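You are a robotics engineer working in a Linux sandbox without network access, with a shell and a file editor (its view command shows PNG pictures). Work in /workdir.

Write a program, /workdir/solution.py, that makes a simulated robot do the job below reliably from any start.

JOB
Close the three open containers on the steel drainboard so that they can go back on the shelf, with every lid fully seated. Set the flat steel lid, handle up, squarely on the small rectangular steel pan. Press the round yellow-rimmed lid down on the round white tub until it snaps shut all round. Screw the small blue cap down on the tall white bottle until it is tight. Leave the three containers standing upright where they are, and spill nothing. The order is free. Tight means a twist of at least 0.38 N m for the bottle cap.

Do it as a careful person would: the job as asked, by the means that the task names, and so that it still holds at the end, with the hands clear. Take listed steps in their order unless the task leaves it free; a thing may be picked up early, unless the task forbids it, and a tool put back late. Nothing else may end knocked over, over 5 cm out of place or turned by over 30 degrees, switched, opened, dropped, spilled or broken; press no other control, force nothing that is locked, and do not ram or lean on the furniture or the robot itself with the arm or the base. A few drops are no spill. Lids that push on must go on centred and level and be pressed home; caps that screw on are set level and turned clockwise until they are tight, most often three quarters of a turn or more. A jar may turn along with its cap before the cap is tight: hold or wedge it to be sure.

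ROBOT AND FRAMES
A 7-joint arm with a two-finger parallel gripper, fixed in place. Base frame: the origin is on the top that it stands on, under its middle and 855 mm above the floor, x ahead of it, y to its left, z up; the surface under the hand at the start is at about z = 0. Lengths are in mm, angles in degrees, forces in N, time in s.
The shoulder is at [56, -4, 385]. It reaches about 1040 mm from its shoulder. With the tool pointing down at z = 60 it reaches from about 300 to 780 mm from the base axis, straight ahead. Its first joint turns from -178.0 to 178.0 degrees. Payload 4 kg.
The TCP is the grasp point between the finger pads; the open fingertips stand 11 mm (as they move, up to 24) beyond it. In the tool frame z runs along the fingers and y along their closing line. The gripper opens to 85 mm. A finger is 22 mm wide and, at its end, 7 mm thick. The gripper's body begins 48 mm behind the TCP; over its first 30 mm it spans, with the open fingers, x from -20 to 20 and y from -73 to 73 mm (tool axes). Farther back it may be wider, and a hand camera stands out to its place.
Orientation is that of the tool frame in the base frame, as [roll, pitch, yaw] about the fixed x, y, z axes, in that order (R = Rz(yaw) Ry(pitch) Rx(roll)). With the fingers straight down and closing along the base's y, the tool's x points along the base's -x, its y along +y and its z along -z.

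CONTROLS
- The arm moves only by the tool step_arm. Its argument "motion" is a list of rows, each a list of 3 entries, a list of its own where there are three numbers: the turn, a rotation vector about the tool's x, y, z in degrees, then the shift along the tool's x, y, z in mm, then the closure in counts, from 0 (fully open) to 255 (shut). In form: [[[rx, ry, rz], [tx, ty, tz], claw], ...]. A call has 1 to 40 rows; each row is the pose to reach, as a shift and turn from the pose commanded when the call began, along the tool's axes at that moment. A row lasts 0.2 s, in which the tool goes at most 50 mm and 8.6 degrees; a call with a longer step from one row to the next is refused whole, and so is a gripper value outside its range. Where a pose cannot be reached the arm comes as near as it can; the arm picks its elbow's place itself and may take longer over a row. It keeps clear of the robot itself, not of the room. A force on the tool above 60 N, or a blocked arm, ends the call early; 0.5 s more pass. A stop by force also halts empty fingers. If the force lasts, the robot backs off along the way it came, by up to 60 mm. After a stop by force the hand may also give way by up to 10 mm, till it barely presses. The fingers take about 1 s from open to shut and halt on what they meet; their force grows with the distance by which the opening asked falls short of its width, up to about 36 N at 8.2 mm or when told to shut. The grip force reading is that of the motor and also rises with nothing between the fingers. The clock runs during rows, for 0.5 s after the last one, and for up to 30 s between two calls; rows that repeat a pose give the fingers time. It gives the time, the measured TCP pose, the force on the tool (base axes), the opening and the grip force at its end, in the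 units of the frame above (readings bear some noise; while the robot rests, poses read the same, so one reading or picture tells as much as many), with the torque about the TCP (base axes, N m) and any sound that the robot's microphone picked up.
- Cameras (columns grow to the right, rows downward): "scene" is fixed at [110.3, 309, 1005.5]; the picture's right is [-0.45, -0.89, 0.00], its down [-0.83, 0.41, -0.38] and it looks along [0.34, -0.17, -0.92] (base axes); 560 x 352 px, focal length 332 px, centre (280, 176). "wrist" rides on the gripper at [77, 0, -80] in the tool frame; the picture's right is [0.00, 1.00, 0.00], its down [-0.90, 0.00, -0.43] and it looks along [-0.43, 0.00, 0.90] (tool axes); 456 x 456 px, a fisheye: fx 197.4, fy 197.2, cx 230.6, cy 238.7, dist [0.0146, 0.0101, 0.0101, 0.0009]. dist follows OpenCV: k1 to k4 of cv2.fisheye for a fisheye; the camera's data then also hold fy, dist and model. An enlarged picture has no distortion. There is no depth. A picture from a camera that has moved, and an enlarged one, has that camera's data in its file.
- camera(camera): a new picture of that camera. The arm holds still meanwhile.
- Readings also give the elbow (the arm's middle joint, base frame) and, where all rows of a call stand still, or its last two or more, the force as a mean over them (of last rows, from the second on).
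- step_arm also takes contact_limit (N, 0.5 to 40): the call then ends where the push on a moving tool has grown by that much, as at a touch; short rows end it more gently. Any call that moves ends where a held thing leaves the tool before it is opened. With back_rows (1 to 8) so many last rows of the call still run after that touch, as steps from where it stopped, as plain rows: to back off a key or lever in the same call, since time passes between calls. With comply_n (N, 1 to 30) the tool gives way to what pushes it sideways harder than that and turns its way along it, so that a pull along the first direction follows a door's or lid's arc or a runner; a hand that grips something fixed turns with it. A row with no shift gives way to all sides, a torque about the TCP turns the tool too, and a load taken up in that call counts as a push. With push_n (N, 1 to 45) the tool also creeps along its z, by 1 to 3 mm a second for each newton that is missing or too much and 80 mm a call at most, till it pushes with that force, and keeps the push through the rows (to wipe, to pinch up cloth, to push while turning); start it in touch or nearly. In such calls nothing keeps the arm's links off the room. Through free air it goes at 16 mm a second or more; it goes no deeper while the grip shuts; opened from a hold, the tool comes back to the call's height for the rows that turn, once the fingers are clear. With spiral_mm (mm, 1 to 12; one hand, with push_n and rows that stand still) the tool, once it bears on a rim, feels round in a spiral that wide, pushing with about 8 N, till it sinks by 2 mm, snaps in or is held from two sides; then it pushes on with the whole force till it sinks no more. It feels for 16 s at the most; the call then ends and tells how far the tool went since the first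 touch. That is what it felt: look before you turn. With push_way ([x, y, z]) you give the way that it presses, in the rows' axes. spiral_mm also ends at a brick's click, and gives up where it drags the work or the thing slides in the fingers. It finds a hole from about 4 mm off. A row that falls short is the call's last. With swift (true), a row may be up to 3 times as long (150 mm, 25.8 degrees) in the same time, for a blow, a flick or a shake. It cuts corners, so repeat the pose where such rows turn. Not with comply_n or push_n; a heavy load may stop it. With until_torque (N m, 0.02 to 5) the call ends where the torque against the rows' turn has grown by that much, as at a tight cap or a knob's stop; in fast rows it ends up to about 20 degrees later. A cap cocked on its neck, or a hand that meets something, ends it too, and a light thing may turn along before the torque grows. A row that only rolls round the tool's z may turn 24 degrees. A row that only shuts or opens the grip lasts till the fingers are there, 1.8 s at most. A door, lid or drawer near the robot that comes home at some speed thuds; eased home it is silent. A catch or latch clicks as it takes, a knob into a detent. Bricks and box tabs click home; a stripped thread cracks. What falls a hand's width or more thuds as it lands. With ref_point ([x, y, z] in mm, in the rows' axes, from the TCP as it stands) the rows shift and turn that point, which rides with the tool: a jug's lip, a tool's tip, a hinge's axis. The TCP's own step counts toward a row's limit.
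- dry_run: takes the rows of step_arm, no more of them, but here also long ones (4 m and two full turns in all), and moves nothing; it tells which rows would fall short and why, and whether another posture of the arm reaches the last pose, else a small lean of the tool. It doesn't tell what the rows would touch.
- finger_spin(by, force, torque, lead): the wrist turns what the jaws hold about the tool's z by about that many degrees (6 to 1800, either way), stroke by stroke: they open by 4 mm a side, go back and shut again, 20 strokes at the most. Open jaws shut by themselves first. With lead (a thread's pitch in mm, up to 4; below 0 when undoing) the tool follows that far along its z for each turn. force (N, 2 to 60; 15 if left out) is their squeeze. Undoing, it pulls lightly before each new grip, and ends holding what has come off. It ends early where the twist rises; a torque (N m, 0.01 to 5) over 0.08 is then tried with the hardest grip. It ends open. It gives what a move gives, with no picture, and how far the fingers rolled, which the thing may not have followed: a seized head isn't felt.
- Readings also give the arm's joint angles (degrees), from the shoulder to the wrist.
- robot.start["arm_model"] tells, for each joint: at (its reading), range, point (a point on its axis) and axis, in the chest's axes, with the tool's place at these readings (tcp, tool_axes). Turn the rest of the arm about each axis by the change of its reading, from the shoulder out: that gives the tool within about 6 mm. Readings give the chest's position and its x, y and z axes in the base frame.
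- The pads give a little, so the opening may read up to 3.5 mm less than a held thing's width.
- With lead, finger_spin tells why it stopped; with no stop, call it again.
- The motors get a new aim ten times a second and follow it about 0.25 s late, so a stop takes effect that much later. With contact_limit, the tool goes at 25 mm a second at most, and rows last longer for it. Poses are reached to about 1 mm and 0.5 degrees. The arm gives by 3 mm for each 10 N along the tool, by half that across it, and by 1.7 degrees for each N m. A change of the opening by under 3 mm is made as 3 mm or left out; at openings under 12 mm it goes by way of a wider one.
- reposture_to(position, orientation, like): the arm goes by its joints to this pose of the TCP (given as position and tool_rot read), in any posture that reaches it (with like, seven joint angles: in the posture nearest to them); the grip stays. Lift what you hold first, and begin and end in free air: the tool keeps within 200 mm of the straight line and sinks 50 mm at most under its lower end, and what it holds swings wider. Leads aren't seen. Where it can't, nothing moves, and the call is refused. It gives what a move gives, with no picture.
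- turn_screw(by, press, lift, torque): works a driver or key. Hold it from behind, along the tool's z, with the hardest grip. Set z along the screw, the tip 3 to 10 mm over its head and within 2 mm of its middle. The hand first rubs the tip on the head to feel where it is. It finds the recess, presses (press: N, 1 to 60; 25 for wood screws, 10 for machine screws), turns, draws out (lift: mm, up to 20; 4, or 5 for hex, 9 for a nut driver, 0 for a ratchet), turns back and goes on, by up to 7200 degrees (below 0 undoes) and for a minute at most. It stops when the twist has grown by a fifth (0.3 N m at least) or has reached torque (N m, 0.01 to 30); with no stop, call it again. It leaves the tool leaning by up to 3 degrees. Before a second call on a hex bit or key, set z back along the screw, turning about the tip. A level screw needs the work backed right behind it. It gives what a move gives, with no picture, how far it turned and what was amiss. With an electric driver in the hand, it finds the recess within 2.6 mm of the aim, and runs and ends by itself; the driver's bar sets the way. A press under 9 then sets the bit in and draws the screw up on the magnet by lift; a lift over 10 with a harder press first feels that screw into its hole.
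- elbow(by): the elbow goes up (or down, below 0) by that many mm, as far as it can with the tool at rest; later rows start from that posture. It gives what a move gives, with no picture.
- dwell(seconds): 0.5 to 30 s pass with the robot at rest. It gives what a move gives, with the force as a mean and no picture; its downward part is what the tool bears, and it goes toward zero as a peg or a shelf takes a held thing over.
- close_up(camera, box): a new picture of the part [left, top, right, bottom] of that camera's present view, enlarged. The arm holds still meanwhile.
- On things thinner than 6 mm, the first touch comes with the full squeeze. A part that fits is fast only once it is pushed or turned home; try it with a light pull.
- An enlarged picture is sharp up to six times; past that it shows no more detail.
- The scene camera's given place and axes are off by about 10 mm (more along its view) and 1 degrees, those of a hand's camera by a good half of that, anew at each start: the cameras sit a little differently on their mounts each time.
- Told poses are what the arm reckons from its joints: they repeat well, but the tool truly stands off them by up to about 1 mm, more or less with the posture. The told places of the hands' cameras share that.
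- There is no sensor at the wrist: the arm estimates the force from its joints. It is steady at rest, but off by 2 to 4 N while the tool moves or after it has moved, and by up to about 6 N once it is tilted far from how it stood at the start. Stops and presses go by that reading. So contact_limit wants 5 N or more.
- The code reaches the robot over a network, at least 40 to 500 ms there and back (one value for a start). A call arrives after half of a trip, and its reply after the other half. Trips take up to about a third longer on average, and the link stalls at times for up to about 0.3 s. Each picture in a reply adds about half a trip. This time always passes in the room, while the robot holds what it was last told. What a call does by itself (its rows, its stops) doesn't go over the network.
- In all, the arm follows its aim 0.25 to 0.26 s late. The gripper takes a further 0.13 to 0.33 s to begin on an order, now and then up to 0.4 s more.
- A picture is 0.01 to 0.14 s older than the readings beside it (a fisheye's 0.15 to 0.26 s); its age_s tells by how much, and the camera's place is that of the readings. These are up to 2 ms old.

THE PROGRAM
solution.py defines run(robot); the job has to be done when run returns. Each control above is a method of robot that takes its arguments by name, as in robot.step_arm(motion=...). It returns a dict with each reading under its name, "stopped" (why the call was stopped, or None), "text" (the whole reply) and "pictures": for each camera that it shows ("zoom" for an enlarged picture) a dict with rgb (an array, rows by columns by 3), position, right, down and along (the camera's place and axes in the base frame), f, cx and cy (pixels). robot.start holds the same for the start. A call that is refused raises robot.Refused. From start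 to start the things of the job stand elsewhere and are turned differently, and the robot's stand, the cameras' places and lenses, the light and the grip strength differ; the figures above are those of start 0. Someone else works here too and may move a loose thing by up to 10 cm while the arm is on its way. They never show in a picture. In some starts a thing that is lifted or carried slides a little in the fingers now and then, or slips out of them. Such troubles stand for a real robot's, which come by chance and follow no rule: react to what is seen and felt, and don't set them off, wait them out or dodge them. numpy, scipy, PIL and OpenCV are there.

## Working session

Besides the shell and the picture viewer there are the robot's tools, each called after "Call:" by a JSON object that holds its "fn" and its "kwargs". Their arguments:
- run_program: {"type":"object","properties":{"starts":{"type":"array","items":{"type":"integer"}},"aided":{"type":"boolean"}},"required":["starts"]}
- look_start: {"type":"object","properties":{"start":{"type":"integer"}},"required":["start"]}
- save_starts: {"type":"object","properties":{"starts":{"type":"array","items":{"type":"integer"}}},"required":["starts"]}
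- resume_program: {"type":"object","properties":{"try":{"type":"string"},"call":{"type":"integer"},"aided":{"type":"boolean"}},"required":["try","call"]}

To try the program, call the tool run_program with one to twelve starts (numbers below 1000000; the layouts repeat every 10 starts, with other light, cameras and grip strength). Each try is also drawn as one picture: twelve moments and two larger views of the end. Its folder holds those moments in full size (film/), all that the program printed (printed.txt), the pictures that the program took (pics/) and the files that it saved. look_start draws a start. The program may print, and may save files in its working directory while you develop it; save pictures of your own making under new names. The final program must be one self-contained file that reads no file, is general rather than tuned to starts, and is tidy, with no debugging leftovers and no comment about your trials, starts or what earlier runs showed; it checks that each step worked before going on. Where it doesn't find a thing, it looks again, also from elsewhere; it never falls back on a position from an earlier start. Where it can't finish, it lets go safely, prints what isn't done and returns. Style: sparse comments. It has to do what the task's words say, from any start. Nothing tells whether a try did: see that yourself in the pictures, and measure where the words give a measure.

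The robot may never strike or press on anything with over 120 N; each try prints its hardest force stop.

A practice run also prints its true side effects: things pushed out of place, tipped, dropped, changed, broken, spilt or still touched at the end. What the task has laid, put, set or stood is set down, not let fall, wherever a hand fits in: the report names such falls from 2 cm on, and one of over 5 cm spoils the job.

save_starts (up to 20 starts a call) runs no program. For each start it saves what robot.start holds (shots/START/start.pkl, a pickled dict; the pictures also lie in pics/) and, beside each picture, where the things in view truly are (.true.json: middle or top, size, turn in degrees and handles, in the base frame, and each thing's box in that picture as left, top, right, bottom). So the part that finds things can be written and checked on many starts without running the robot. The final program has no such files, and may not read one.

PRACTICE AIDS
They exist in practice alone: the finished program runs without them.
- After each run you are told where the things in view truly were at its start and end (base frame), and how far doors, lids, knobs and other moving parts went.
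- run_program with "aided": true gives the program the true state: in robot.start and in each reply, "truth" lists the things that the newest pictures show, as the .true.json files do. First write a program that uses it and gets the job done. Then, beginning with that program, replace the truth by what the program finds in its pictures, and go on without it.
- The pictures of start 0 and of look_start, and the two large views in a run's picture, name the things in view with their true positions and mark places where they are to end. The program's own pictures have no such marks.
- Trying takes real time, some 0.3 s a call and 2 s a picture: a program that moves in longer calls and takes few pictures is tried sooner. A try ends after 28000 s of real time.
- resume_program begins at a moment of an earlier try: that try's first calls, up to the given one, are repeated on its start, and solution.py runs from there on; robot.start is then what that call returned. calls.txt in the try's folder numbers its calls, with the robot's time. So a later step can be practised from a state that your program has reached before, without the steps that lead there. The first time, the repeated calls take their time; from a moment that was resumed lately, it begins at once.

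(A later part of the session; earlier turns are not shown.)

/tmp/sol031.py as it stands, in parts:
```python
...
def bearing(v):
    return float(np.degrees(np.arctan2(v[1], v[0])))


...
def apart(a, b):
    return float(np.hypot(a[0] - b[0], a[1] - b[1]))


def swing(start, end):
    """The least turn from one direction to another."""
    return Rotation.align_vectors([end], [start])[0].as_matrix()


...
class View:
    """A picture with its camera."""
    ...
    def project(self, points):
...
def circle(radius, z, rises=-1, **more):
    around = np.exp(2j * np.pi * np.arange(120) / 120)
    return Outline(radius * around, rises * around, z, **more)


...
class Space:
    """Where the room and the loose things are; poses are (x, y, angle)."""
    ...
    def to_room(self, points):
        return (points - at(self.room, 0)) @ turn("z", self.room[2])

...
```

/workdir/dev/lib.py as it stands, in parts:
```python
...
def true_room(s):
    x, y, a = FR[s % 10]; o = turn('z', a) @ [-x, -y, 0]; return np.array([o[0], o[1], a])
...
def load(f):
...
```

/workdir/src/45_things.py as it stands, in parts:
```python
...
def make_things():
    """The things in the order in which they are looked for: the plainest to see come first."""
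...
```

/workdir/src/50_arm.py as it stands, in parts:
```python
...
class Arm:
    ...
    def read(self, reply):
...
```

```bash
cd /workdir && cat dev/wrap.py dev/g.sh dev/p1.py dev/v2.py dev/lib.py dev/quick.py; ls runs | tail -20; ls runs/042_start45 | head -30
```

```text
# ---- dev wrapper (aided): logs estimates against the truth
import pickle, traceback, time
NAMES = {'blue cap': 'bottle cap', 'yellow lid': 'lid', 'bottle': 'pot detergent bottle', 'tub': 'soda crystals tub', 'pan': 'sixth size steel pan', 'steel lid': 'steel pan lid'}
np.set_printoptions(precision=1, suppress=True, linewidth=200)
_S = dict(truth={}, log=[], calls=0, time=0, last=[0, 0])
class _Proxy:
    def __init__(s, robot): s.robot = robot; s.start = robot.start; s.Refused = robot.Refused; s.note(robot.start)
    def note(s, r):
        _S['time'] = r.get('time', _S['time'])
        for t in r.get('truth', []) if r.get('pictures') else []:
            old = _S['truth'].get(t['name'])
            if old and t['name'] in (NAMES['bottle'], NAMES['tub'], NAMES['pan']) and apart(old['centre'], t['centre']) > 3: print('  !! moved', t['name'], old['centre'], t['centre'])
            _S['truth'][t['name']] = t
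    def __getattr__(s, name):
        def call(**k):
            r = getattr(s.robot, name)(**k); _S['calls'] += 1; s.note(r)
            heard = [l for l in r['text'].split('\n') if l.startswith('heard')]
            if heard or (r.get('stopped') and k.get('contact_limit', 9) > 6): print(f"  [{_S['calls']}] {name}", heard, str(r.get('stopped'))[:110], r.get('position'), r.get('width'))
            return r
        return call
_match, _fit, _sight, _cu = match, fit, Scout.sight, Eyes.close_up
def match(*a, **k):
    r = _match(*a, **k); _S['last'][0] = r[1]; return r
def fit(*a, **k):
    r = _fit(*a, **k); _S['last'][1] = r[1]; _S['pose'] = r[0]; return r
def _close_up(self, point, radius):
    v = _cu(self, point, radius); _S['view'] = v; return v
Eyes.close_up = _close_up
_look = Eyes.look
def _look2(self):
    v = _look(self); _S['view'] = v; return v
Eyes.look = _look2
def _sight2(self, thing, reach, *a, **k):
    guess = thing.pose
    p = _sight(self, thing, reach, *a, **k); t = _S['truth'].get(NAMES[thing.name]); e = None
    if t:
        e = _S['pose'] - [*t['centre'][:2], t['yaw']]; e[2] = wrap(e[2], 180) * thing.square
    print(f"  [{_S['calls']}] t{_S['time']:.0f} sight {thing.name} r{reach} {'ok' if p is not None else 'FAIL'} sc {_S['last'][0]:.2f} sh {_S['last'][1]:.2f} err {e} z {t and t['centre'][2]} tilt {t and t.get('tilt')} cam {self.arm.position[2]:.0f}")
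    v = _S['view']; _S['log'].append(dict(name=thing.name, reach=reach, foot=thing.foot, guess=guess, pic=v.picture, error=self.eyes.error, truth=dict(_S['truth']), position=self.arm.position, rotation=self.arm.rotation, call=_S['calls']))
    return p
Scout.sight = _sight2
def _announce(cls, name):
    f = getattr(cls, name)
    def g(self, *a, **k):
        print(f"[{_S['calls']}] t{_S['time']:.0f} {name}"); return f(self, *a, **k)
    setattr(cls, name, g)
for _n in ('slide_lid_over_edge', 'pinch_lid', 'lay_lid', 'press_lid', 'take_plate', 'set_plate', 'take_cap', 'set_cap', 'run_cap_down', 'tighten_cap'): _announce(Worker, _n)
for _n in ('survey', 'calibrate'): _announce(Scout, _n)
_ih = Eyes.in_hand
def _ih2(self, thing, base, axis, play):
    arm = self.arm; b = a = None
    try:
        b, a = _ih(self, thing, base, axis, play); return b, a
    finally:
        t = _S['truth'].get(NAMES[thing.name]); v = _S['view']
        _S['log'].append(dict(name=thing.name, reach='hand', base=base, axis=axis, pic=v.picture, place=v.place, axes=v.axes, error=self.error, truth=dict(_S['truth']), position=arm.position, rotation=arm.rotation, call=_S['calls'], width=arm.width))
        if b is not None:
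            c = arm.position + arm.rotation @ (b + a * thing.top / 2)
            print(f"  [{_S['calls']}] in hand {thing.name}: shift {b - base} tilt {np.degrees(np.arccos((arm.rotation @ a)[2])):.0f} true {t['tilt']} err {(c - t['centre']) @ arm.rotation} w {arm.width}")
Eyes.in_hand = _ih2
def _after(name):
    f = getattr(Worker, name)
    def g(self, *a, **k):
        r = f(self, *a, **k); self.eyes.look(); c, b = (_S['truth'][NAMES[n]] for n in ('blue cap', 'bottle'))
        _S.setdefault('r0', c['yaw'] - b['yaw'])
        print(f"  == {name}: turned {(_S['r0'] - c['yaw'] + b['yaw']) % 360:.0f} cap {c['centre']} tilt {c['tilt']} bottle {b['centre'][:2]} yaw {b['yaw']}"); return r
    setattr(Worker, name, g)
for _n in ('set_cap', 'run_cap_down', 'tighten_cap'): _after(_n)
_lay = Worker.lay_lid
def _lay2(self):
    t0 = _S['truth'][NAMES['tub']]['centre']; _lay(self); self.eyes.look(); l, t = (_S['truth'][NAMES[n]] for n in ('yellow lid', 'tub'))
    F = turn('z', bearing(self.arm.rotation[:, 2])); print('  == laid', (np.array(l['centre']) - at(t['centre'], 0)) @ F, 'tilt', l['tilt'], 'tub moved', (np.array(t['centre']) - t0) @ F)
Worker.lay_lid = _lay2
_se = Scout.search
def _se2(self):
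    _se(self); print('  search', {t.name: (round(apart(t.pose, _S['truth'][NAMES[t.name]]['centre'])), t.on and t.on.name) for t in self.space.things if NAMES[t.name] in _S['truth']}, self.space.room)
Scout.search = _se2
_ro = Eyes.roll_in_hand
def _ro2(self, *a):
    r = _ro(self, *a); print('  roll', r, 'true', _S['truth'][NAMES['steel lid']]['tilt']); return r
Eyes.roll_in_hand = _ro2
_bs = Scout.bottle_strayed
def _bs2(self, path):
    r = _bs(self, path)
    if r: print('  bottle strayed?')
    return r
Scout.bottle_strayed = _bs2
_ca = Scout.calibrate
def _ca2(self, lid):
    _ca(self, lid); print('  cal', self.eyes.error)
Scout.calibrate = _ca2
_run = run
def run(robot):
    import sys, contextlib
    t = time.process_time()
    with open('trace.txt', 'w') as f, contextlib.redirect_stdout(f):
        try: _run(_Proxy(robot))
        except Exception: traceback.print_exc(file=f)
        print('calls', _S['calls'], 'time', _S['time'], 'cpu', round(time.process_time() - t))
    lines = open('trace.txt').read().splitlines()
    print(' | '.join([l[9:60] for l in lines if l.startswith('Trouble')][:6] + lines[-2:]))
    pickle.dump(_S['log'], open('log.pkl', 'wb'))
#!/bin/bash
# dev/g.sh RUN PATTERN : grep the traces of a run
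for d in $(ls -d runs/$1_start* | sort -t t -k3 -n); do grep -E "$2" $d/trace.txt | cut -c1-${3:-170} | sed "s/^/${d##*start}: /"; done
import numpy as np
from scipy.spatial.transform import Rotation
np.set_printoptions(precision=1, suppress=True, linewidth=200)
def state(robot, r, tag):
    T = {t['name']: t for t in robot.camera(camera='wrist').get('truth', [])}
    R = Rotation.from_euler('xyz', r['tool_rot'], degrees=True).as_matrix(); p = np.array(r['position'])
    l, t = T.get('lid'), T.get('soda crystals tub')
    print(tag, 'p', p, 'w', r['width'], 'F', r['wrist_force'], 'lid in tool', l and (np.array(l['centre']) - p) @ R, l and (l['centre'], l['tilt']), 'tub', t and t['centre'], r.get('stopped'))
    return R
def line(robot, d, n, w, rot=(0, 0, 0), **k):
    c = int(round(255 * (1 - w / 85)))
    return robot.step_arm(motion=[[(np.array(rot) * min(i + 1, n) / n).tolist(), (np.array(d, float) * min(i + 1, n) / n).tolist(), c] for i in range(n + 1)], **k)
def run(robot):
    R = state(robot, robot.start, 'start'); print(R[2])
    exec(MODE, dict(globals(), robot=robot, R=R))
exec(open('/workdir/dev/lib.py').read())
# python dev/v2.py RUN name reach [n per start]: sights with the true outline
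run,name,reach=sys.argv[1],sys.argv[2],int(sys.argv[3]); n=int(sys.argv[4]) if len(sys.argv)>4 else 1
NAMES = {'blue cap': 'bottle cap', 'yellow lid': 'lid', 'bottle': 'pot detergent bottle', 'tub': 'soda crystals tub', 'pan': 'sixth size steel pan', 'steel lid': 'steel pan lid'}
T={t.name:t for t in make_things()}[name]; ims=[]
for f in sorted(glob.glob(f'runs/{run}*/log.pkl'),key=lambda f:int(f.split('start')[1].split('/')[0])):
    s=int(f.split('start')[1].split('/')[0])
    log=pickle.load(open(f,'rb'))
    for e in [e for e in log if e['reach']==reach and e['name']==name][:n]:
        v=View(e['pic']).mount(e['error']); im=e['pic']['rgb'].copy(); t=e['truth'][NAMES[name]]
        for o in T.fine:
            P=complex(*t['centre'][:2])+o.points[::3]*np.exp(1j*np.radians(t['yaw']))
            for q in v.project(np.column_stack([P.real,P.imag,np.full(len(P),o.z+e['foot'])])): cv2.circle(im,tuple(int(x) for x in q),1,(255,0,0),-1)
        cv2.putText(im,f"{s}:{e['call']}",(5,25),0,0.8,(0,255,0),2); ims.append(cv2.resize(im,(380,380)))
while len(ims)%4: ims.append(ims[0]*0)
Image.fromarray(np.vstack([np.hstack(ims[i:i+4]) for i in range(0,len(ims),4)])).save('/tmp/v2.png')
import glob, pickle, json, time, sys
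from PIL import Image
for _f in sorted(glob.glob('/workdir/src/*.py')):
    exec(compile(open(_f).read(), _f, 'exec'))
def loadpic(f):
    p = json.load(open(f.replace('.png', '.json')))
    for k in ('position','right','down','along','dist'):
        if k in p: p[k] = np.array(p[k], float)
    p['rgb'] = np.array(Image.open(f).convert('RGB')); return p
def shot(s): return pickle.load(open(f'/workdir/shots/{s}/start.pkl', 'rb'))
def shot_truth(s):
    T = {}
    for c in ('wrist', 'scene'):
        for t in json.load(open(f'/workdir/shots/{s}/pics/000_{c}.true.json'))['things']: T[t['name']] = t
    return T
FR = {l: (-648, 146, 0) for l in range(7)}; FR[1] = (-648, 196, 0); FR[7] = (-598, 146, 0); FR[8] = (-598, 146, -45); FR[9] = (-598, 196, -45)
def true_room(s):
    x, y, a = FR[s % 10]; o = turn('z', a) @ [-x, -y, 0]; return np.array([o[0], o[1], a])
np.set_printoptions(precision=2, suppress=True, linewidth=170)
DATA = sorted([f for f in glob.glob('/workdir/runs/019_*/log.pkl') + glob.glob('/workdir/runs/020_*/log.pkl') if '019_start6/' not in f], key=lambda f: int(f.split('start')[1].split('/')[0]))
def load(f):
    d = pickle.load(open(f, 'rb')); s = int(f.split('start')[1].split('/')[0])
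    class R: start = dict(d['start'], pictures=dict(wrist=d['log'][0]['pic']))
    arm = Arm(R, Space([])); eyes = Eyes(R, arm)
    try: eyes.error = pickle.load(open('/workdir/dev/cal.pkl', 'rb'))[s]
    except Exception: pass
    L = {e['tag']: e for e in d['log']}
    def view(tag, masked=True):
        e = L[tag]; arm.joints, arm.width, arm.position, arm.rotation = e['joints'], e['width'], e['position'], e['rotation']
        return eyes.view(e['pic'], 'scene' if tag.endswith('scene') else 'wrist') if masked else eyes.on_hand(e['pic'])
    return s, L, view, eyes


# ---- dev (aided): truth instead of sight; runs experiment(w, robot)
import pickle, traceback, time
NAMES = {'blue cap': 'bottle cap', 'yellow lid': 'lid', 'bottle': 'pot detergent bottle', 'tub': 'soda crystals tub', 'pan': 'sixth size steel pan', 'steel lid': 'steel pan lid'}
np.set_printoptions(precision=1, suppress=True, linewidth=200)
_S = dict(truth={}, calls=0, time=0, last=None)
class _Proxy:
    def __init__(s, robot): s.robot = robot; s.start = robot.start; s.Refused = robot.Refused; s.note(robot.start)
    def note(s, r):
        _S['time'] = r.get('time', _S['time'])
        for t in r.get('truth', []) if r.get('pictures') else []: _S['truth'][t['name']] = t
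    def __getattr__(s, name):
        def call(**k):
            r = getattr(s.robot, name)(**k); _S['calls'] += 1; s.note(r); _S['last'] = r
            heard = [l for l in r['text'].split('\n') if l.startswith('heard')]
            if heard or (r.get('stopped') and k.get('contact_limit', 9) > 6 and 'until_torque' not in k): print(f"  [{_S['calls']}] {name}", heard, str(r.get('stopped'))[:110], r.get('position'), r.get('width'))
            return r
        return call
def TR(thing, cam='wrist'):
    if cam: _S['robot'].camera(camera=cam)
    return _S['truth'].get(NAMES[thing.name])
def _pose(thing):
    t = _S['truth'].get(NAMES[thing.name]); return None if t is None else np.array([*t['centre'][:2], t['yaw'] * thing.square], float)
def _survey(self):
    space = self.space
    rooms = [np.r_[(turn('z', a) @ [-x, -y, 0])[:2], a] for x, y, a in ((-648, 146, 0), (-648, 196, 0), (-598, 146, 0), (-598, 146, -45), (-598, 196, -45))]
    space.room = min(rooms, key=lambda r: np.linalg.norm((r - space.room) * (1, 1, 5))); space.surveyed = False
    self.arm.rise(330)
    for place, yaw, lean in [(None, 0, 0)] + SURVEY:
        with suppress(NoRoom):
          if place: self.arm.travel([[(space.to_base(place), downward(space.room[2] + yaw + more) @ turn("y", -lean))] for more in (-30, 0, 30)])
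        _S['robot'].camera(camera='scene'); _S['robot'].camera(camera='wrist')
        if all(_pose(t) is not None for t in space.things): break
    for t in space.things: t.pose = _pose(t)
    space.surveyed = True; self.calibrated = True
Scout.survey = _survey
Scout.real_sight = Scout.sight
def _sight(self, thing, *a, **k):
    _S['robot'].camera(camera='wrist'); return _pose(thing)
Scout.sight = _sight
Scout.bottle_strayed = lambda *a: False
def run(robot):
    try:
        _S['robot'] = robot = _Proxy(robot); w = Worker(robot); w.scout.survey(); experiment(w, robot)
    except Exception: traceback.print_exc(file=__import__('sys').stdout)
    print('calls', _S['calls'], 'time', _S['time'])
035_start6
036_start29
037_start22
038_start29
039_start29
040_start6
041_start6
042_start22
042_start29
042_start40
042_start41
042_start42
042_start43
042_start44
042_start45
042_start46
042_start47
042_start48
042_start49
043_start29
calls.txt
film
film.png
log.pkl
pics
printed.txt
solution.py
trace.txt
```

```bash
cd /workdir && dev/g.sh 042 'Trouble|Not closed|All three' 160; cat dev/h3.py; cat dev/mock.py | head -150
```

```text
22: All three containers are closed.
29: Trouble: the yellow lid has slipped out
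29: Trouble: no room for the arm
29: Trouble: no room for the arm
29: Trouble: no room for the arm
29: Trouble: no room for the arm
29: Trouble: no room for the arm
29: Trouble: no room for the arm
29: Trouble: no room for the arm
29: Trouble: no room for the arm
29: Trouble: no room for the arm
29: Trouble: no room for the arm
29: Trouble: no room for the arm
29: Trouble: the bottle is not where it was seen
29: Trouble: the bottle is not where it was seen
29: Trouble: the bottle is not where it was seen
29: Trouble: the bottle is not where it was seen
29: Trouble: the bottle is not where it was seen
29: Trouble: the bottle is not where it was seen
29: Not closed: the tub, the pan, the bottle.
40: All three containers are closed.
41: Trouble: the bottle is not where it was seen
41: All three containers are closed.
42: Trouble: the steel lid is not where it was seen
42: Trouble: the pan is not where it was seen
42: Trouble: the pan is not where it was seen
42: Trouble: the pan is not where it was seen
42: Trouble: the pan is not where it was seen
42: Trouble: the pan is not where it was seen
42: Not closed: the pan.
43: Trouble: the steel lid is no longer in its place
43: All three containers are closed.
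44: All three containers are closed.
45: Trouble: the arm was stopped: stopped in row 1: the force on the tool changed by as much as was asked; the commanded pose now lies on the row's line, as far alo
45: Trouble: no room for the arm
45: Trouble: no room for the arm
45: Trouble: no room for the arm
45: Trouble: no room for the arm
45: Trouble: no room for the arm
45: Not closed: the tub.
46: All three containers are closed.
47: Trouble: the steel lid is no longer in its place
47: All three containers are closed.
48: Trouble: the blue cap is not tight
48: All three containers are closed.
49: Trouble: the arm did not reach its aim
49: Trouble: the steel lid is no longer in its place
49: All three containers are closed.
exec(open('/workdir/dev/lib.py').read())
cap=make_things()[1]; lid=make_things()[0]
name=sys.argv[1]; T={'cap':cap,'lid':lid}[name]
ims=[]
for f in sorted(glob.glob('runs/035_*/log.pkl'),key=lambda f:int(f.split('start')[1].split('/')[0])):
    s=f.split('start')[1].split('/')[0]
    L=[e for e in pickle.load(open(f,'rb')) if e['reach']=='hand' and e['name']==T.name]
    for e in L[:1]:
        v=View(e['pic']); v.place,v.axes=e['place'],e['axes']
        im=e['pic']['rgb'].copy()
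        t=e['truth'][{'cap':'bottle cap','lid':'lid'}[name]]
        for z in (0,T.fine[0].z):
            o=T.fine[0]; P=np.array([(p.real,p.imag,z) for p in o.points[::3]])
            P=e['position']+(e['base']+P@swing(UP,e['axis']).T)@e['rotation'].T
            for q in v.project(P): cv2.circle(im,tuple(int(x) for x in q),1,(255,0,0),-1)
        cv2.putText(im,s,(5,25),0,0.8,(0,255,0),2); ims.append(cv2.resize(im,(400,400)))
while len(ims)%4: ims.append(ims[0]*0)
Image.fromarray(np.vstack([np.hstack(ims[i:i+4]) for i in range(0,len(ims),4)])).save('/tmp/h3.png')
# kinematic mock: python dev/mock.py first last  (seed>=10 moves one thing)
exec(open('/workdir/dev/lib.py').read())
import io, contextlib, traceback
KEY = {'blue cap': 'cap', 'yellow lid': 'lid', 'bottle': 'bottle', 'tub': 'tub', 'pan': 'pan', 'steel lid': 'plate'}
LAY = {}
for f in DATA:
    s = int(f.split('start')[1].split('/')[0])
    if s % 10 not in LAY and s != 19: LAY[s % 10] = [e for e in pickle.load(open(f, 'rb'))['log'] if e['tag'] == 'survey5 wrist'][0]['truth']
class Mock:
    class Refused(Exception): pass
    def __init__(s, seed):
        s.start = shot(seed % 40); s.K = Kinematics(s.start); s.q = np.array(s.start['joint angles']); s.w = 85.; s.calls = 0; s.short = 0
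        s.T = {k: np.array(v, float) for k, v in LAY[seed % 10].items()}; s.moved = None; s.hold = None
        sp = Space([]); sp.room = true_room(seed); rng = np.random.default_rng(seed)
        R = dict(cap=23, lid=59, bottle=42, tub=56, pan=100, plate=100)
        while seed >= 10:
            k = rng.choice(list(R)); p = s.T[k] + np.r_[heading(rng.uniform(0, 360))[:2] * rng.uniform(40, 100), 0]; x, y, _ = sp.to_room(at(p, 0))
            if x < 10 - R[k] and R[k] < y < 726 - R[k] and x > -690 + R[k] and box_gaps(at(p, 20), STAND[None])[0] > R[k] and all(apart(p, s.T[m]) > R[k] + R[m] for m in R if m != k):
                s.T[k] = p; s.moved = k; break
        for k, v in eval(__import__('os').environ.get('PUT', '{}')).items(): s.T[k][:2] = v
    def reply(s, stopped=None):
        p, R = (a[0] for a in s.K.forward(s.q[None])[:2]); s.calls += 1
        return {'position': p, 'tool_rot': Rotation.from_matrix(R).as_euler('xyz', degrees=True), 'joint angles': s.q, 'wrist_force': [0, 0, 53 * (s.w > 34 and s.w < 37 and p[2] < 254)], 'wrist_torque': [0, 0, .6], 'width': s.w, 'stopped': stopped, 'text': 'heard: snap'}
    def reposture_to(s, position, orientation, like): s.q = np.array(like); s.watch(); return s.reply()
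    def watch(s):
        a = s.worker.arm
        if a.space.surveyed:
            c, r, _ = s.K.balls(s.q[None], hand_balls(s.w)); g = min(post_gaps(c[0], [(*s.T['bottle'][:2], 40, 185)]).min(1) - r); s.gap = min(getattr(s, 'gap', 999), g if s.worker.cap in a.space.things and not s.worker.cap.on else 999)
    def step_arm(s, motion, **k):
        p, R = (a[0] for a in s.K.forward(s.q[None])[:2])
        if k.get('contact_limit') == 5:
            motion = motion[:-7]
        for rv, t, claw in motion:
            if 'ref_point' in k: t = k['ref_point'] - Rotation.from_rotvec(rv, degrees=True).apply(k['ref_point'])
            q, ok = s.K.inverse(s.q[None], (p + R @ t)[None], (R @ Rotation.from_rotvec(rv, degrees=True).as_matrix())[None], 6); s.q = q[0]; s.watch()
            if not ok[0]: s.short += 1; break
        if claw == 255 and 240 < p[2] < 255 and s.worker.cap.on: s.hold = 44.5
        s.w = max(85 * (1 - claw / 255), s.hold or 0)
        if s.w > (s.hold or 0): s.hold = None
        if s.w == 0 and p[2] < 35 and k.get('contact_limit') == 20 and apart(p, s.T['lid']) < 50: s.T['lid'][:2] += .9 * (R @ motion[-1][1])[:2]
        return s.reply('touch' if k.get('contact_limit') == 5 or 'until_torque' in k else None)
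def trial(seed):
    robot = Mock(seed)
    def truth(t): return robot.T[KEY[t.name]] * (1, 1, t.square) if not t.on else t.on.pose.copy()
    Eyes.find_room = lambda self, v: setattr(self.space, 'room', true_room(seed)); Eyes.refine_room = lambda *a: 0
    Eyes.view = Eyes.look = lambda *a: 0
    def search(self):
        for t in self.space.things[::-1]: t.pose = truth(t)
        self.space.surveyed = True
    Scout.search = search; Scout.calibrate = lambda self, lid: setattr(self, 'calibrated', True)
    Eyes.roll_in_hand = Eyes.shows_underside = lambda *a: 0
    Eyes.in_hand = lambda self, t, b, a, p: (b, a)
    Scout.sight = lambda self, t, *a: truth(t); Scout.bottle_strayed = lambda *a: False
    def grip(self, thing, width, *a, **k): robot.hold = width; return GRIP(self, thing, width, *a, **k)
    Worker.grip = grip
    w = robot.worker = Worker(robot); t0 = time.time(); out = []
    for job in (w.close_tub, w.close_pan, w.close_bottle):
        try:
            w.clear_hand()
            if not w.space.surveyed: w.scout.survey()
            with contextlib.redirect_stdout(io.StringIO()): job()
        except Trouble as e:
            out.append(f"{e} @ {[f.name for f in traceback.extract_tb(e.__traceback__)][1:]}"); w.held and w.hand_over()
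    print(seed, robot.moved, 'calls', robot.calls, 'short', robot.short, 'bottle gap', round(robot.gap), 'cpu', round(time.time() - t0), out, flush=True)
GRIP = Worker.grip
for seed in (range(int(sys.argv[1]), int(sys.argv[2])) if len(sys.argv) == 3 else map(int, sys.argv[2:])): trial(seed)
```

```bash
cd /workdir && cat runs/042_start45/trace.txt | cut -c1-220 | head -70; echo ======; cat runs/042_start29/trace.txt | cut -c1-200 | head -40
```

```text
[0] t0 survey
  search {'yellow lid': (21, None), 'blue cap': (6, None), 'tub': (10, None), 'pan': (8, None), 'steel lid': (6, None), 'bottle': (10, None)} [ 666. -169.    0.]
[34] t66 calibrate
  search {'yellow lid': (4, None), 'blue cap': (2, None), 'tub': (4, None), 'pan': (2, None), 'steel lid': (3, None), 'bottle': (6, None)} [ 651.  -143.4    0.5]
  cal [ 3.7 -4.2  1.8  0.1  0.6 -0.3]
  [75] t143 sight tub r30 ok sc 0.50 sh 0.91 err [-1.1 -1.   0. ] z 54.0 tilt 0 cam 237
[75] t143 slide_lid_over_edge
  [84] t159 sight yellow lid r30 ok sc 0.60 sh 1.00 err [-1.   0.1  0. ] z 5.0 tilt 0 cam 150
  [92] t171 sight yellow lid r12 ok sc 0.47 sh 0.75 err [-1.3 -0.3 -0. ] z 5.0 tilt 0 cam 46
  [95] step_arm [] stopped in row 3: the force on the tool changed by as much as was asked; the commanded pose now lies on the ro [398.8, 28.2, 33.0] 0.0
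  [102] t190 sight yellow lid r30 FAIL sc 0.06 sh 0.07 err [  13.9 -104.1    0. ] z 5.0 tilt 0 cam 149
  [103] t190 sight yellow lid r115 ok sc 0.42 sh 0.67 err [-0.1 -1.2 -0. ] z 5.0 tilt 0 cam 149
  [107] t197 sight yellow lid r30 ok sc 0.60 sh 1.00 err [-1.1 -0.1 -0. ] z 5.0 tilt 0 cam 149
  [114] t208 sight yellow lid r12 ok sc 0.50 sh 0.82 err [-1.8 -0.5  0. ] z 5.0 tilt 0 cam 45
  [117] step_arm [] stopped in row 8: the force on the tool changed by as much as was asked; the commanded pose now lies on the ro [400.5, -58.1, 33.1] 0.0
  [124] t227 sight yellow lid r30 FAIL sc 0.08 sh 0.18 err [ -4.7 -21.    0. ] z 5.0 tilt 0 cam 150
  [125] t227 sight yellow lid r115 ok sc 0.58 sh 0.90 err [-0.3 -0.6 -0. ] z 5.0 tilt 0 cam 150
  [129] t233 sight yellow lid r30 ok sc 0.59 sh 1.00 err [-0.7  0.2 -0. ] z 5.0 tilt 0 cam 149
  bottle strayed?
  [135] t240 sight bottle r30 ok sc 0.59 sh 0.98 err [-0.5 -0.3  0. ] z 119.0 tilt 0 cam 298
  [141] t249 sight yellow lid r30 ok sc 0.60 sh 1.00 err [-0.7 -0.   0. ] z 5.0 tilt 0 cam 149
  [146] t258 sight yellow lid r12 ok sc 0.50 sh 0.79 err [-0.8 -0.3 -0. ] z 5.0 tilt 0 cam 46
  [156] t276 sight yellow lid r30 ok sc 0.60 sh 1.00 err [-0.6  0.7  0. ] z 5.0 tilt 0 cam 149
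[157] t276 pinch_lid
  [163] t289 sight yellow lid r12 ok sc 0.51 sh 0.66 err [-1.6 -3.1  0. ] z 5.0 tilt 0 cam 170
[174] t315 lay_lid
  [185] t335 sight tub r12 ok sc 0.36 sh 0.52 err [-2.1  0.3  0. ] z 54.0 tilt 0 cam 230
  [186] in hand yellow lid: shift [-3.   5.8  4.1] tilt 16 true 45 err [ -1.7 -27.3  15. ] w 9.2
  [190] in hand yellow lid: shift [-1.   6.5  2.9] tilt 11 true 42 err [  0.1 -26.8  13.3] w 9.2
  [191] step_arm [] stopped in row 1: the force on the tool changed by as much as was asked; the commanded pose now lies on the ro [492.2, 300.1, 162.8] 9.6
Trouble: the arm was stopped: stopped in row 1: the force on the tool changed by as much as was asked; the commanded pose now lies on the row's line, as far along as the tool got
  [203] step_arm [] stopped in row 4: the force on the tool changed by as much as was asked; the commanded pose now lies on the ro [366.0, -178.9, 80.1] 9.2
[206] t378 survey
  [211] reposture_to ['heard: thud'] None [243.9, 94.3, 365.9] 29.6
  [212] reposture_to ['heard: thud'] None [306.4, 374.3, 400.1] 29.6
  !! moved soda crystals tub [551.0, 271.0, 54.0] [556.0, 264.0, 54.0]
  search {'yellow lid': (110, None), 'blue cap': (2, None), 'tub': (6, None), 'pan': (2, None), 'steel lid': (3, None), 'bottle': (5, None)} [ 651.  -143.4    0.5]
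  [251] t457 sight tub r30 ok sc 0.51 sh 0.91 err [-0.7 -0.6  0. ] z 54.0 tilt 0 cam 237
[251] t457 slide_lid_over_edge
Trouble: no room for the arm
[255] t466 survey
  search {'yellow lid': (110, None), 'blue cap': (2, None), 'tub': (6, None), 'pan': (5, None), 'steel lid': (4, None), 'bottle': (5, None)} [ 651.  -143.4    0.5]
  [298] t541 sight tub r30 ok sc 0.50 sh 0.89 err [-0.7 -0.8  0. ] z 54.0 tilt 0 cam 237
[298] t541 slide_lid_over_edge
Trouble: no room for the arm
[302] t549 survey
  search {'yellow lid': (110, None), 'blue cap': (2, None), 'tub': (1, None), 'pan': (2, None), 'steel lid': (4, None), 'bottle': (5, None)} [ 651.  -143.4    0.5]
  [343] t619 sight tub r30 ok sc 0.49 sh 0.85 err [-0.7 -0.8  0. ] z 54.0 tilt 0 cam 236
[343] t619 slide_lid_over_edge
Trouble: no room for the arm
[347] t627 survey
  search {'yellow lid': (110, None), 'blue cap': (2, None), 'tub': (1, None), 'pan': (5, None), 'steel lid': (4, None), 'bottle': (5, None)} [ 651.  -143.4    0.5]
  [397] t713 sight tub r30 ok sc 0.50 sh 0.88 err [-0.7 -0.7  0. ] z 54.0 tilt 0 cam 237
[397] t713 slide_lid_over_edge
Trouble: no room for the arm
[401] t721 survey
  search {'yellow lid': (110, None), 'blue cap': (2, None), 'tub': (6, None), 'pan': (2, None), 'steel lid': (3, None), 'bottle': (1, None)} [ 651.  -143.4    0.5]
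  [443] t792 sight tub r30 ok sc 0.50 sh 0.92 err [-0.6 -0.9  0. ] z 54.0 tilt 0 cam 238
[443] t792 slide_lid_over_edge
Trouble: no room for the arm
[447] t800 survey
  search {'yellow lid': (110, None), 'blue cap': (2, None), 'tub': (6, None), 'pan': (2, None), 'steel lid': (3, None), 'bottle': (5, None)} [ 651.  -143.4    0.5]
  [485] t865 sight pan r30 ok sc 0.44 sh 0.78 err [-1.  -0.7 -0.6] z 33.0 tilt 0 cam 245
[485] t865 take_plate
  [491] t876 sight steel lid r30 ok sc 0.33 sh 0.97 err [ 0.2 -1.1  0. ] z 18.0 tilt 0 cam 164
  [496] t885 sight steel lid r12 ok sc 0.22 sh 0.58 err [-0.3 -1.4 -0.4] z 18.0 tilt 0 cam 60
  [511] t916 sight pan r30 ok sc 0.30 sh 0.62 err [-0.8 -1.9 -0.1] z 33.0 tilt 0 cam 185
  roll -6 true 8
[513] t920 set_plate
  [522] t940 sight steel lid r30 ok sc 0.39 sh 0.82 err [-0.5 -1.2 -0.4] z 83.0 tilt 0 cam 228
======
[0] t0 survey
  search {'yellow lid': (12, None), 'blue cap': (10, None), 'tub': (5, None), 'pan': (5, None), 'steel lid': (15, None), 'bottle': (6, None)} [ 284.9 -567.9  -44.5]
[36] t63 calibrate
  search {'yellow lid': (2, None), 'blue cap': (2, None), 'tub': (3, None), 'pan': (1, None), 'steel lid': (3, None), 'bottle': (6, None)} [ 289.  -563.8  -45. ]
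  cal [ 0.6  6.   9.5 -0.1 -0.1  0.7]
  [77] t126 sight tub r30 ok sc 0.54 sh 0.96 err [0.6 0.6 0. ] z 54.0 tilt 0 cam 237
[77] t126 slide_lid_over_edge
  [84] t137 sight yellow lid r30 ok sc 0.60 sh 1.00 err [ 0.3  0.4 -0. ] z 5.0 tilt 0 cam 210
  [90] t148 sight yellow lid r12 ok sc 0.41 sh 0.68 err [-0.1  1.7 -0. ] z 5.0 tilt 0 cam 45
  [100] t168 sight yellow lid r30 ok sc 0.60 sh 1.00 err [ 0.5  0.4 -0. ] z 5.0 tilt 0 cam 149
  bottle strayed?
  [106] t174 sight bottle r30 ok sc 0.59 sh 0.88 err [ 0.5  1.1 -0. ] z 119.0 tilt 0 cam 298
  [111] t181 sight yellow lid r30 ok sc 0.60 sh 1.00 err [ 0.2  0.2 -0. ] z 5.0 tilt 0 cam 150
  [116] t189 sight yellow lid r12 ok sc 0.49 sh 0.80 err [-0.9  0.6 -0. ] z 5.0 tilt 0 cam 46
  [126] t205 sight yellow lid r30 ok sc 0.60 sh 1.00 err [ 0.1  0.1 -0. ] z 5.0 tilt 0 cam 150
[128] t205 pinch_lid
  [136] t218 sight yellow lid r12 ok sc 0.56 sh 0.69 err [-4. -2. -0.] z 5.0 tilt 0 cam 170
Trouble: the yellow lid has slipped out
[146] t243 survey
  [150] reposture_to ['heard: thud'] None [164.5, -83.2, 347.9] 28.9
  search {'yellow lid': (9, None), 'blue cap': (2, None), 'tub': (1, None), 'pan': (1, None), 'steel lid': (595, None), 'bottle': (46, None)} [ 289.  -563.8  -45. ]
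  [191] t311 sight tub r30 ok sc 0.53 sh 0.91 err [ 0.2 -1.   0. ] z 54.0 tilt 0 cam 237
[191] t311 slide_lid_over_edge
Trouble: no room for the arm
[194] t317 survey
  search {'yellow lid': (9, None), 'blue cap': (2, None), 'tub': (1, None), 'pan': (1, None), 'steel lid': (595, None), 'bottle': (46, None)} [ 289.  -563.8  -45. ]
  [239] t388 sight tub r30 ok sc 0.53 sh 0.86 err [ 0.2 -0.9  0. ] z 54.0 tilt 0 cam 237
[239] t388 slide_lid_over_edge
Trouble: no room for the arm
[243] t395 survey
  search {'yellow lid': (9, None), 'blue cap': (2, None), 'tub': (1, None), 'pan': (1, None), 'steel lid': (595, None), 'bottle': (46, None)} [ 289.  -563.8  -45. ]
  [292] t471 sight tub r30 ok sc 0.53 sh 0.89 err [-0.2 -0.9  0. ] z 54.0 tilt 0 cam 237
[292] t471 slide_lid_over_edge
Trouble: no room for the arm
[295] t476 survey
  search {'yellow lid': (9, None), 'blue cap': (2, None), 'tub': (1, None), 'pan': (1, None), 'steel lid': (595, None), 'bottle': (46, None)} [ 289.  -563.8  -45. ]
  [341] t550 sight tub r30 ok sc 0.52 sh 0.86 err [ 0.7 -1.1  0. ] z 54.0 tilt 0 cam 237
[341] t550 slide_lid_over_edge
Trouble: no room for the arm
[344] t555 survey
```

```bash
cd /workdir && dev/g.sh 042 'in hand yellow|== laid' 200; dev/g.sh 035 'in hand yellow' 200
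```

```text
22:   [173] in hand yellow lid: shift [-1.   2.  -0.1] tilt 10 true 11 err [-0.8 -0.5  0.5] w 9.6
22:   [176] in hand yellow lid: shift [-0.5  2.2 -0.4] tilt 11 true 12 err [-0.3 -0.3 -0.2] w 9.6
22:   == laid [  0.   0. 107.] tilt 0 tub moved [0. 0. 0.]
40:   [201] in hand yellow lid: shift [-2.8  1.9  1.2] tilt 11 true 10 err [-1.6  1.1  0.7] w 9.2
40:   [205] in hand yellow lid: shift [-2.3  2.3  0.7] tilt 12 true 11 err [-0.1  1.2  0.4] w 9.2
40:   == laid [  0.   0. 110.] tilt 3 tub moved [-2.9 -0.8  0. ]
41:   [141] in hand yellow lid: shift [-2.5  2.1  0.3] tilt 13 true 18 err [-0.9 -6.9  1.4] w 9.8
41:   [145] in hand yellow lid: shift [-3.   2.1  1.4] tilt 10 true 17 err [-1.9 -6.7  3.1] w 9.8
41:   == laid [ -0.5   0.9 107. ] tilt 0 tub moved [-8.1  0.   0. ]
42:   [179] in hand yellow lid: shift [-2.4  0.6  1. ] tilt 9 true 10 err [-2.   0.7  1.7] w 9.2
42:   [183] in hand yellow lid: shift [-1.8  1.3 -0.4] tilt 12 true 12 err [-1.1  1.5  0.7] w 9.2
42:   == laid [ -1.   -0.3 107. ] tilt 0 tub moved [-1.  -0.3  0. ]
43:   [171] in hand yellow lid: shift [-0.8  1.7 -0.4] tilt 11 true 11 err [-1.6 -0.3  0.2] w 9.6
43:   [173] in hand yellow lid: shift [-0.6  1.6  0.5] tilt 11 true 11 err [-0.4 -0.1  1.1] w 9.6
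43:   == laid [  1.4   0.  110. ] tilt 4 tub moved [-2.8 -0.   0. ]
44:   [164] in hand yellow lid: shift [-1.5  2.   2.3] tilt 10 true 10 err [-2.   1.6  2.4] w 9.6
44:   [166] in hand yellow lid: shift [-1.1  2.6  1.3] tilt 12 true 11 err [-1.   1.8  0.5] w 9.6
44:   == laid [  0.   0. 107.] tilt 0 tub moved [-2.9 -0.8  0. ]
45:   [186] in hand yellow lid: shift [-3.   5.8  4.1] tilt 16 true 45 err [ -1.7 -27.3  15. ] w 9.2
45:   [190] in hand yellow lid: shift [-1.   6.5  2.9] tilt 11 true 42 err [  0.1 -26.8  13.3] w 9.2
46:   [158] in hand yellow lid: shift [-1.4  0.5  0.6] tilt 9 true 10 err [-0.4 -0.1  1.1] w 9.2
46:   [162] in hand yellow lid: shift [-1.4  0.5  0.1] tilt 11 true 12 err [-0.8 -0.8  0. ] w 9.2
46:   == laid [  2.  -3. 110.] tilt 5 tub moved [-1.  0.  0.]
47:   [144] in hand yellow lid: shift [5.  3.5 3.8] tilt 12 true 11 err [-1.1  0.7  0.7] w 9.7
47:   [146] in hand yellow lid: shift [5.2 3.  3.9] tilt 10 true 10 err [-1.3  1.3  0.8] w 9.7
47:   == laid [ -1.4   0.4 107. ] tilt 0 tub moved [-0.9 -0.5  0. ]
48:   [150] in hand yellow lid: shift [-2.3  0.8 -0.6] tilt 11 true 10 err [-1.3 -0.2 -0.8] w 9.2
48:   [152] in hand yellow lid: shift [-2.2  0.9 -0.4] tilt 11 true 11 err [-1.1 -0.1 -0.7] w 9.2
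48:   == laid [ -1.    0.3 107. ] tilt 0 tub moved [0. 0. 0.]
49:   [284] in hand yellow lid: shift [-0.8 -1.7 -0.2] tilt 11 true 10 err [-0.5 -0.6  0.7] w 9.6
49:   [288] in hand yellow lid: shift [-0.9 -2.6  0.5] tilt 12 true 12 err [-0.3 -0.5  1.1] w 9.6
49:   == laid [  3.6   0.2 110. ] tilt 5 tub moved [-4.5  0.3  0. ]
0:   [146] in hand yellow lid: shift [-1.   0.3  0.8] tilt 9 true 10 err [-0.4  1.7  1.5] w 9.5
0:   [150] in hand yellow lid: shift [-0.8  0.2  1. ] tilt 11 true 12 err [-0.1  1.3  0.8] w 9.5
1:   [137] in hand yellow lid: shift [-2.1  2.   0.1] tilt 11 true 10 err [-2.6  2.7  1.2] w 9.1
1:   [139] in hand yellow lid: shift [-2.6  2.   0.7] tilt 11 true 11 err [-3.4  2.9  1.5] w 9.6
3:   [152] in hand yellow lid: shift [-0.7 -2.   2.1] tilt 8 true 10 err [-0.2 -4.4  1.4] w 9.2
3:   [155] in hand yellow lid: shift [0.1 0.  0. ] tilt 13 true 13 err [ 0.2 -2.4  0.1] w 9.2
4:   [130] in hand yellow lid: shift [2.5 1.4 1.9] tilt 11 true 12 err [-2.6 -0.4  1.4] w 9.6
4:   [132] in hand yellow lid: shift [3.  1.4 0.7] tilt 11 true 12 err [-1.7 -0.8  0.4] w 9.6
5:   [163] in hand yellow lid: shift [-2.  -0.1  4.2] tilt 9 true 12 err [-0.2 -2.9  1.6] w 9.6
5:   [165] in hand yellow lid: shift [-2.2 -0.2  3.4] tilt 11 true 14 err [ 0.3 -3.   0.7] w 9.6
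6:   [267] in hand yellow lid: shift [0.9 2.3 0.3] tilt 8 true 10 err [0.5 2.  0.3] w 9.1
6:   [271] in hand yellow lid: shift [0.2 2.2 0.3] tilt 11 true 13 err [ 0.3  2.7 -0.2] w 9.1
11:   [196] in hand yellow lid: shift [-1.7  0.9 -0. ] tilt 9 true 9 err [-1.5  0.4 -0.3] w 9.2
11:   [198] in hand yellow lid: shift [-2.3  1.6  0.5] tilt 12 true 11 err [-1.3  1.1  0.4] w 9.2
18:   [181] in hand yellow lid: shift [-4.8  3.2  3. ] tilt 11 true 12 err [-0.3  1.8 -0.7] w 9.6
18:   [185] in hand yellow lid: shift [-5.1  3.2  3.7] tilt 11 true 11 err [ 0.1  0.7 -0.3] w 9.6
22:   [141] in hand yellow lid: shift [-0.   0.9  0.5] tilt 10 true 11 err [-0.5 -1.1  0.7] w 9.6
22:   [143] in hand yellow lid: shift [ 0.3  0.8 -0.1] tilt 11 true 12 err [-0.4 -1.1  0. ] w 9.6
27:   [276] in hand yellow lid: shift [-3.4 -1.4  1.8] tilt 11 true 10 err [-4.  -1.5  1.6] w 9.6
27:   [278] in hand yellow lid: shift [-3.1 -1.3  1.5] tilt 11 true 10 err [-4.  -1.3  0.8] w 9.6
29:   [152] in hand yellow lid: shift [8.9 3.1 2. ] tilt 11 true 11 err [-0.8  0.4  0.5] w 9.5
29:   [154] in hand yellow lid: shift [9.1 3.1 2.1] tilt 11 true 12 err [-1.   1.3  0.5] w 9.5
38:   [153] in hand yellow lid: shift [-0.7  1.8  0.1] tilt 11 true 11 err [-1.4  0.9 -0.4] w 9.6
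38:   [155] in hand yellow lid: shift [-0.9  1.7  0.5] tilt 11 true 11 err [-1.5  0.6  0.8] w 9.6
```

```bash
cd /workdir && cat > dev/h4.py <<'E'
exec(open('/workdir/dev/lib.py').read())
T=make_things()[0]; ims=[]
for f in sys.argv[1:]:
    L=[e for e in pickle.load(open(f'runs/{f}/log.pkl','rb')) if e['reach']=='hand' and e['name']==T.name]
    for e in L[:1]:
        v=View(e['pic']); v.place,v.axes=e['place'],e['axes']
        im=e['pic']['rgb'].copy()
        for z in (0,T.fine[0].z):
            o=T.fine[0]; P=np.array([(p.real,p.imag,z) for p in o.points[::3]])
            P=e['position']+(e['base']+P@swing(UP,e['axis']).T)@e['rotation'].T
            for q in v.project(P): cv2.circle(im,tuple(int(x) for x in q),1,(255,0,0),-1)
        cv2.putText(im,f,(5,25),0,0.8,(0,255,0),2); ims.append(cv2.resize(im,(450,450)))
while len(ims)%3: ims.append(ims[0]*0)
Image.fromarray(np.vstack([np.hstack(ims[i:i+3]) for i in range(0,len(ims),3)])).save('/tmp/h4.png')
E
python dev/h4.py 042_start45 042_start41 042_start40 035_start3 035_start5 042_start46
```

```text
(no output)
```

View /tmp/h4.png

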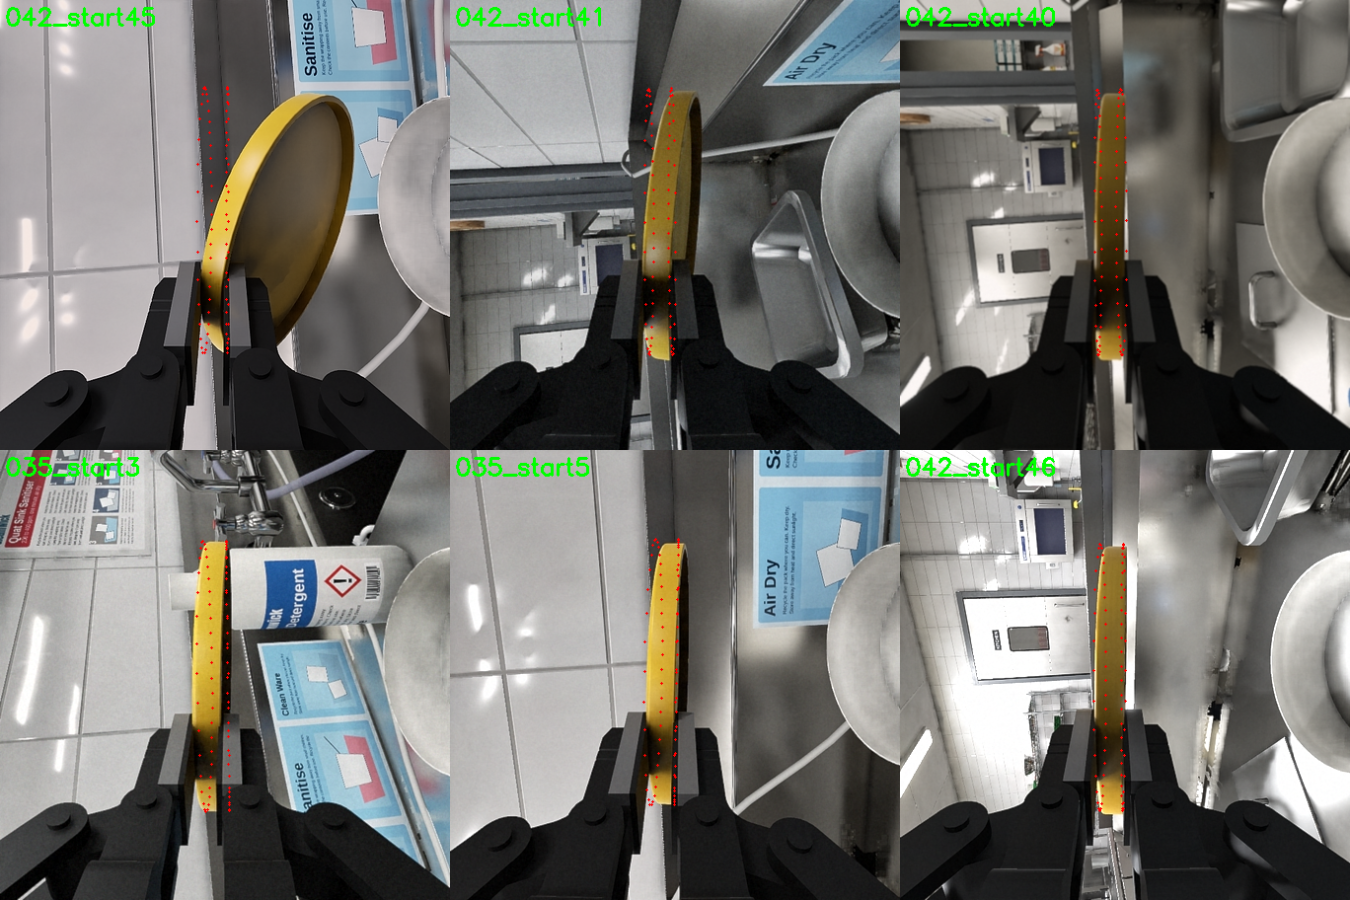

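```bash
cd /workdir && cat > dev/d1.py <<'E'
exec(open('/workdir/dev/lib.py').read())
for f in sorted(glob.glob(f'runs/{sys.argv[1]}_*/log.pkl'),key=lambda f:int(f.split('start')[1].split('/')[0])):
    s=int(f.split('start')[1].split('/')[0]); sp=Space([]); sp.room=true_room(s)
    L=[e for e in pickle.load(open(f,'rb')) if e['name']=='yellow lid' and e['reach'] in (12,30) and e['foot']==0]
    out=[]
    for a,b in zip(L,L[1:]):
        if a['reach']==12 and b['reach']==30 and a['position'][2]<60:
            ta,tb=(np.array(e['truth']['lid']['centre'],float) for e in (a,b))
            st=apart(a['guess'],b['guess'])/DRAG_SHARE
            out.append(f"stroke {st:.0f} went {apart(ta,tb):.0f} -> {sp.to_room(tb)[:2].round(0)}")
    print(s,' | '.join(out), '| pinch', [ (round(bearing(e['rotation'][:,2])-sp.room[2]), round(e['rotation'][2,1])) for e in L if e['position'][2]>160 and abs(e['rotation'][2,2])<.3])
E
python dev/d1.py 042; python dev/d1.py 035; dev/g.sh 042 'search' 400 | awk -F'}' '{print substr($1,1,3), $2}' | uniq | head -40
```

```text
22 stroke 150 went 91 -> [-246.   84.] | stroke 72 went 14 -> [-246.   70.] | stroke 56 went 17 -> [-246.   53.] | stroke 38 went 30 -> [-248.   23.] | pinch [(61, -1)]
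29 stroke 150 went 126 -> [-235.   38.] | stroke 18 went 13 -> [-235.   25.] | pinch [(50, -1)]
40 stroke 150 went 30 -> [-247.  135.] | stroke 127 went 35 -> [-248.  100.] | stroke 89 went 9 -> [-247.   91.] | stroke 79 went 60 -> [-248.   31.] | stroke 11 went 8 -> [-249.   23.] | pinch [(60, -1)]
41 stroke 74 went 46 -> [-249.   42.] | stroke 23 went 17 -> [-250.   25.] | pinch [(59, -1)]
42 stroke 150 went 20 -> [-246.  155.] | stroke 149 went 72 -> [-240.   83.] | stroke 69 went 19 -> [-238.   64.] | stroke 48 went 35 -> [-236.   29.] | pinch [(61, -1)]
43 stroke 121 went 77 -> [-226.   50.] | stroke 35 went 12 -> [-229.   38.] | stroke 21 went 13 -> [-232.   25.] | pinch [(59, -1)]
44 stroke 150 went 19 -> [-252.  136.] | stroke 133 went 110 -> [-274.   28.] | stroke 10 went 8 -> [-277.   21.] | pinch [(60, -1)]
45 stroke 150 went 20 -> [-247.  148.] | stroke 141 went 74 -> [-246.   74.] | stroke 59 went 47 -> [-247.   27.] | pinch [(61, -1)]
46 stroke 150 went 132 -> [-249.   64.] | stroke 49 went 39 -> [-250.   25.] | pinch [(59, -1)]
47 stroke 121 went 104 -> [-228.   25.] | pinch [(60, -1)]
48 stroke 123 went 104 -> [-232.   26.] | pinch [(60, -1)]
49 stroke 150 went 42 -> [-247.  120.] | stroke 108 went 88 -> [-247.   32.] | stroke 10 went 7 -> [-249.   25.] | pinch [(50, -1), (60, 1)]
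0 stroke 150 went 116 -> [-246.   49.] | stroke 32 went 25 -> [-246.   24.] | pinch [(60, 1)]
1 stroke 74 went 54 -> [-247.   34.] | stroke 15 went 8 -> [-248.   26.] | pinch [(59, -1)]
3 stroke 120 went 97 -> [-236.   32.] | stroke 11 went 7 -> [-238.   25.] | pinch [(59, -1)]
4 stroke 149 went 109 -> [-248.   46.] | stroke 29 went 21 -> [-249.   25.] | pinch [(60, -1)]
5 stroke 150 went 106 -> [-244.   62.] | stroke 47 went 11 -> [-244.   51.] | stroke 34 went 21 -> [-245.   30.] | stroke 11 went 8 -> [-245.   22.] | pinch [(61, -1)]
6 stroke 150 went 126 -> [-232.   71.] | stroke 56 went 37 -> [-227.   34.] | stroke 14 went 9 -> [-227.   25.] | pinch [(62, -1), (62, 1)]
11 stroke 75 went 53 -> [-249.   35.] | stroke 16 went 10 -> [-248.   25.] | pinch [(61, -1)]
18 stroke 121 went 91 -> [-227.   38.] | stroke 20 went 14 -> [-232.   24.] | pinch [(61, -1)]
22 stroke 150 went 97 -> [-238.   79.] | stroke 65 went 47 -> [-236.   32.] | stroke 13 went 9 -> [-235.   23.] | pinch [(60, -1)]
27 stroke 117 went 102 -> [-204.   24.] | pinch [(61, -1), (61, 1)]
29 stroke 150 went 114 -> [-232.   50.] | stroke 32 went 23 -> [-231.   27.] | pinch [(51, -1)]
38 stroke 143 went 95 -> [-256.   47.] | stroke 38 went 25 -> [-271.   27.] | pinch [(60, -1)]
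22:  [ 636.6 -142.7    0. ]
22:  [ 651.5 -144.4    0.5]
29:  [ 284.9 -567.9  -44.5]
29:  [ 289.  -563.8  -45. ]
40:  [ 657.  -153.    -0.5]
40:  [ 652.  -149.    -0.5]
41:  [ 656. -205.    0.]
41:  [ 651.  -197.7   -0.5]
42:  [ 647.  -142.    -0.5]
42:  [ 652.  -143.2    0.5]
43:  [ 668.6 -154.7    1. ]
43:  [ 653.5 -148.2   -0.5]
44:  [ 649.6 -134.7    1.5]
44:  [ 649.6 -150.1   -0.5]
45:  [ 666. -169.    0.]
45:  [ 651.  -143.4    0.5]
46:  [ 646.  -148.     0.5]
46:  [ 651.  -148.8   -0.5]
47:  [ 593. -136.    0.]
47:  [ 608.  -145.6    0. ]
48:  [ 317.9 -519.9  -45.5]
48:  [ 321.6 -531.2  -45.5]
49:  [ 279.4 -568.4  -45. ]
49:  [ 287.4 -560.4  -45. ]
```

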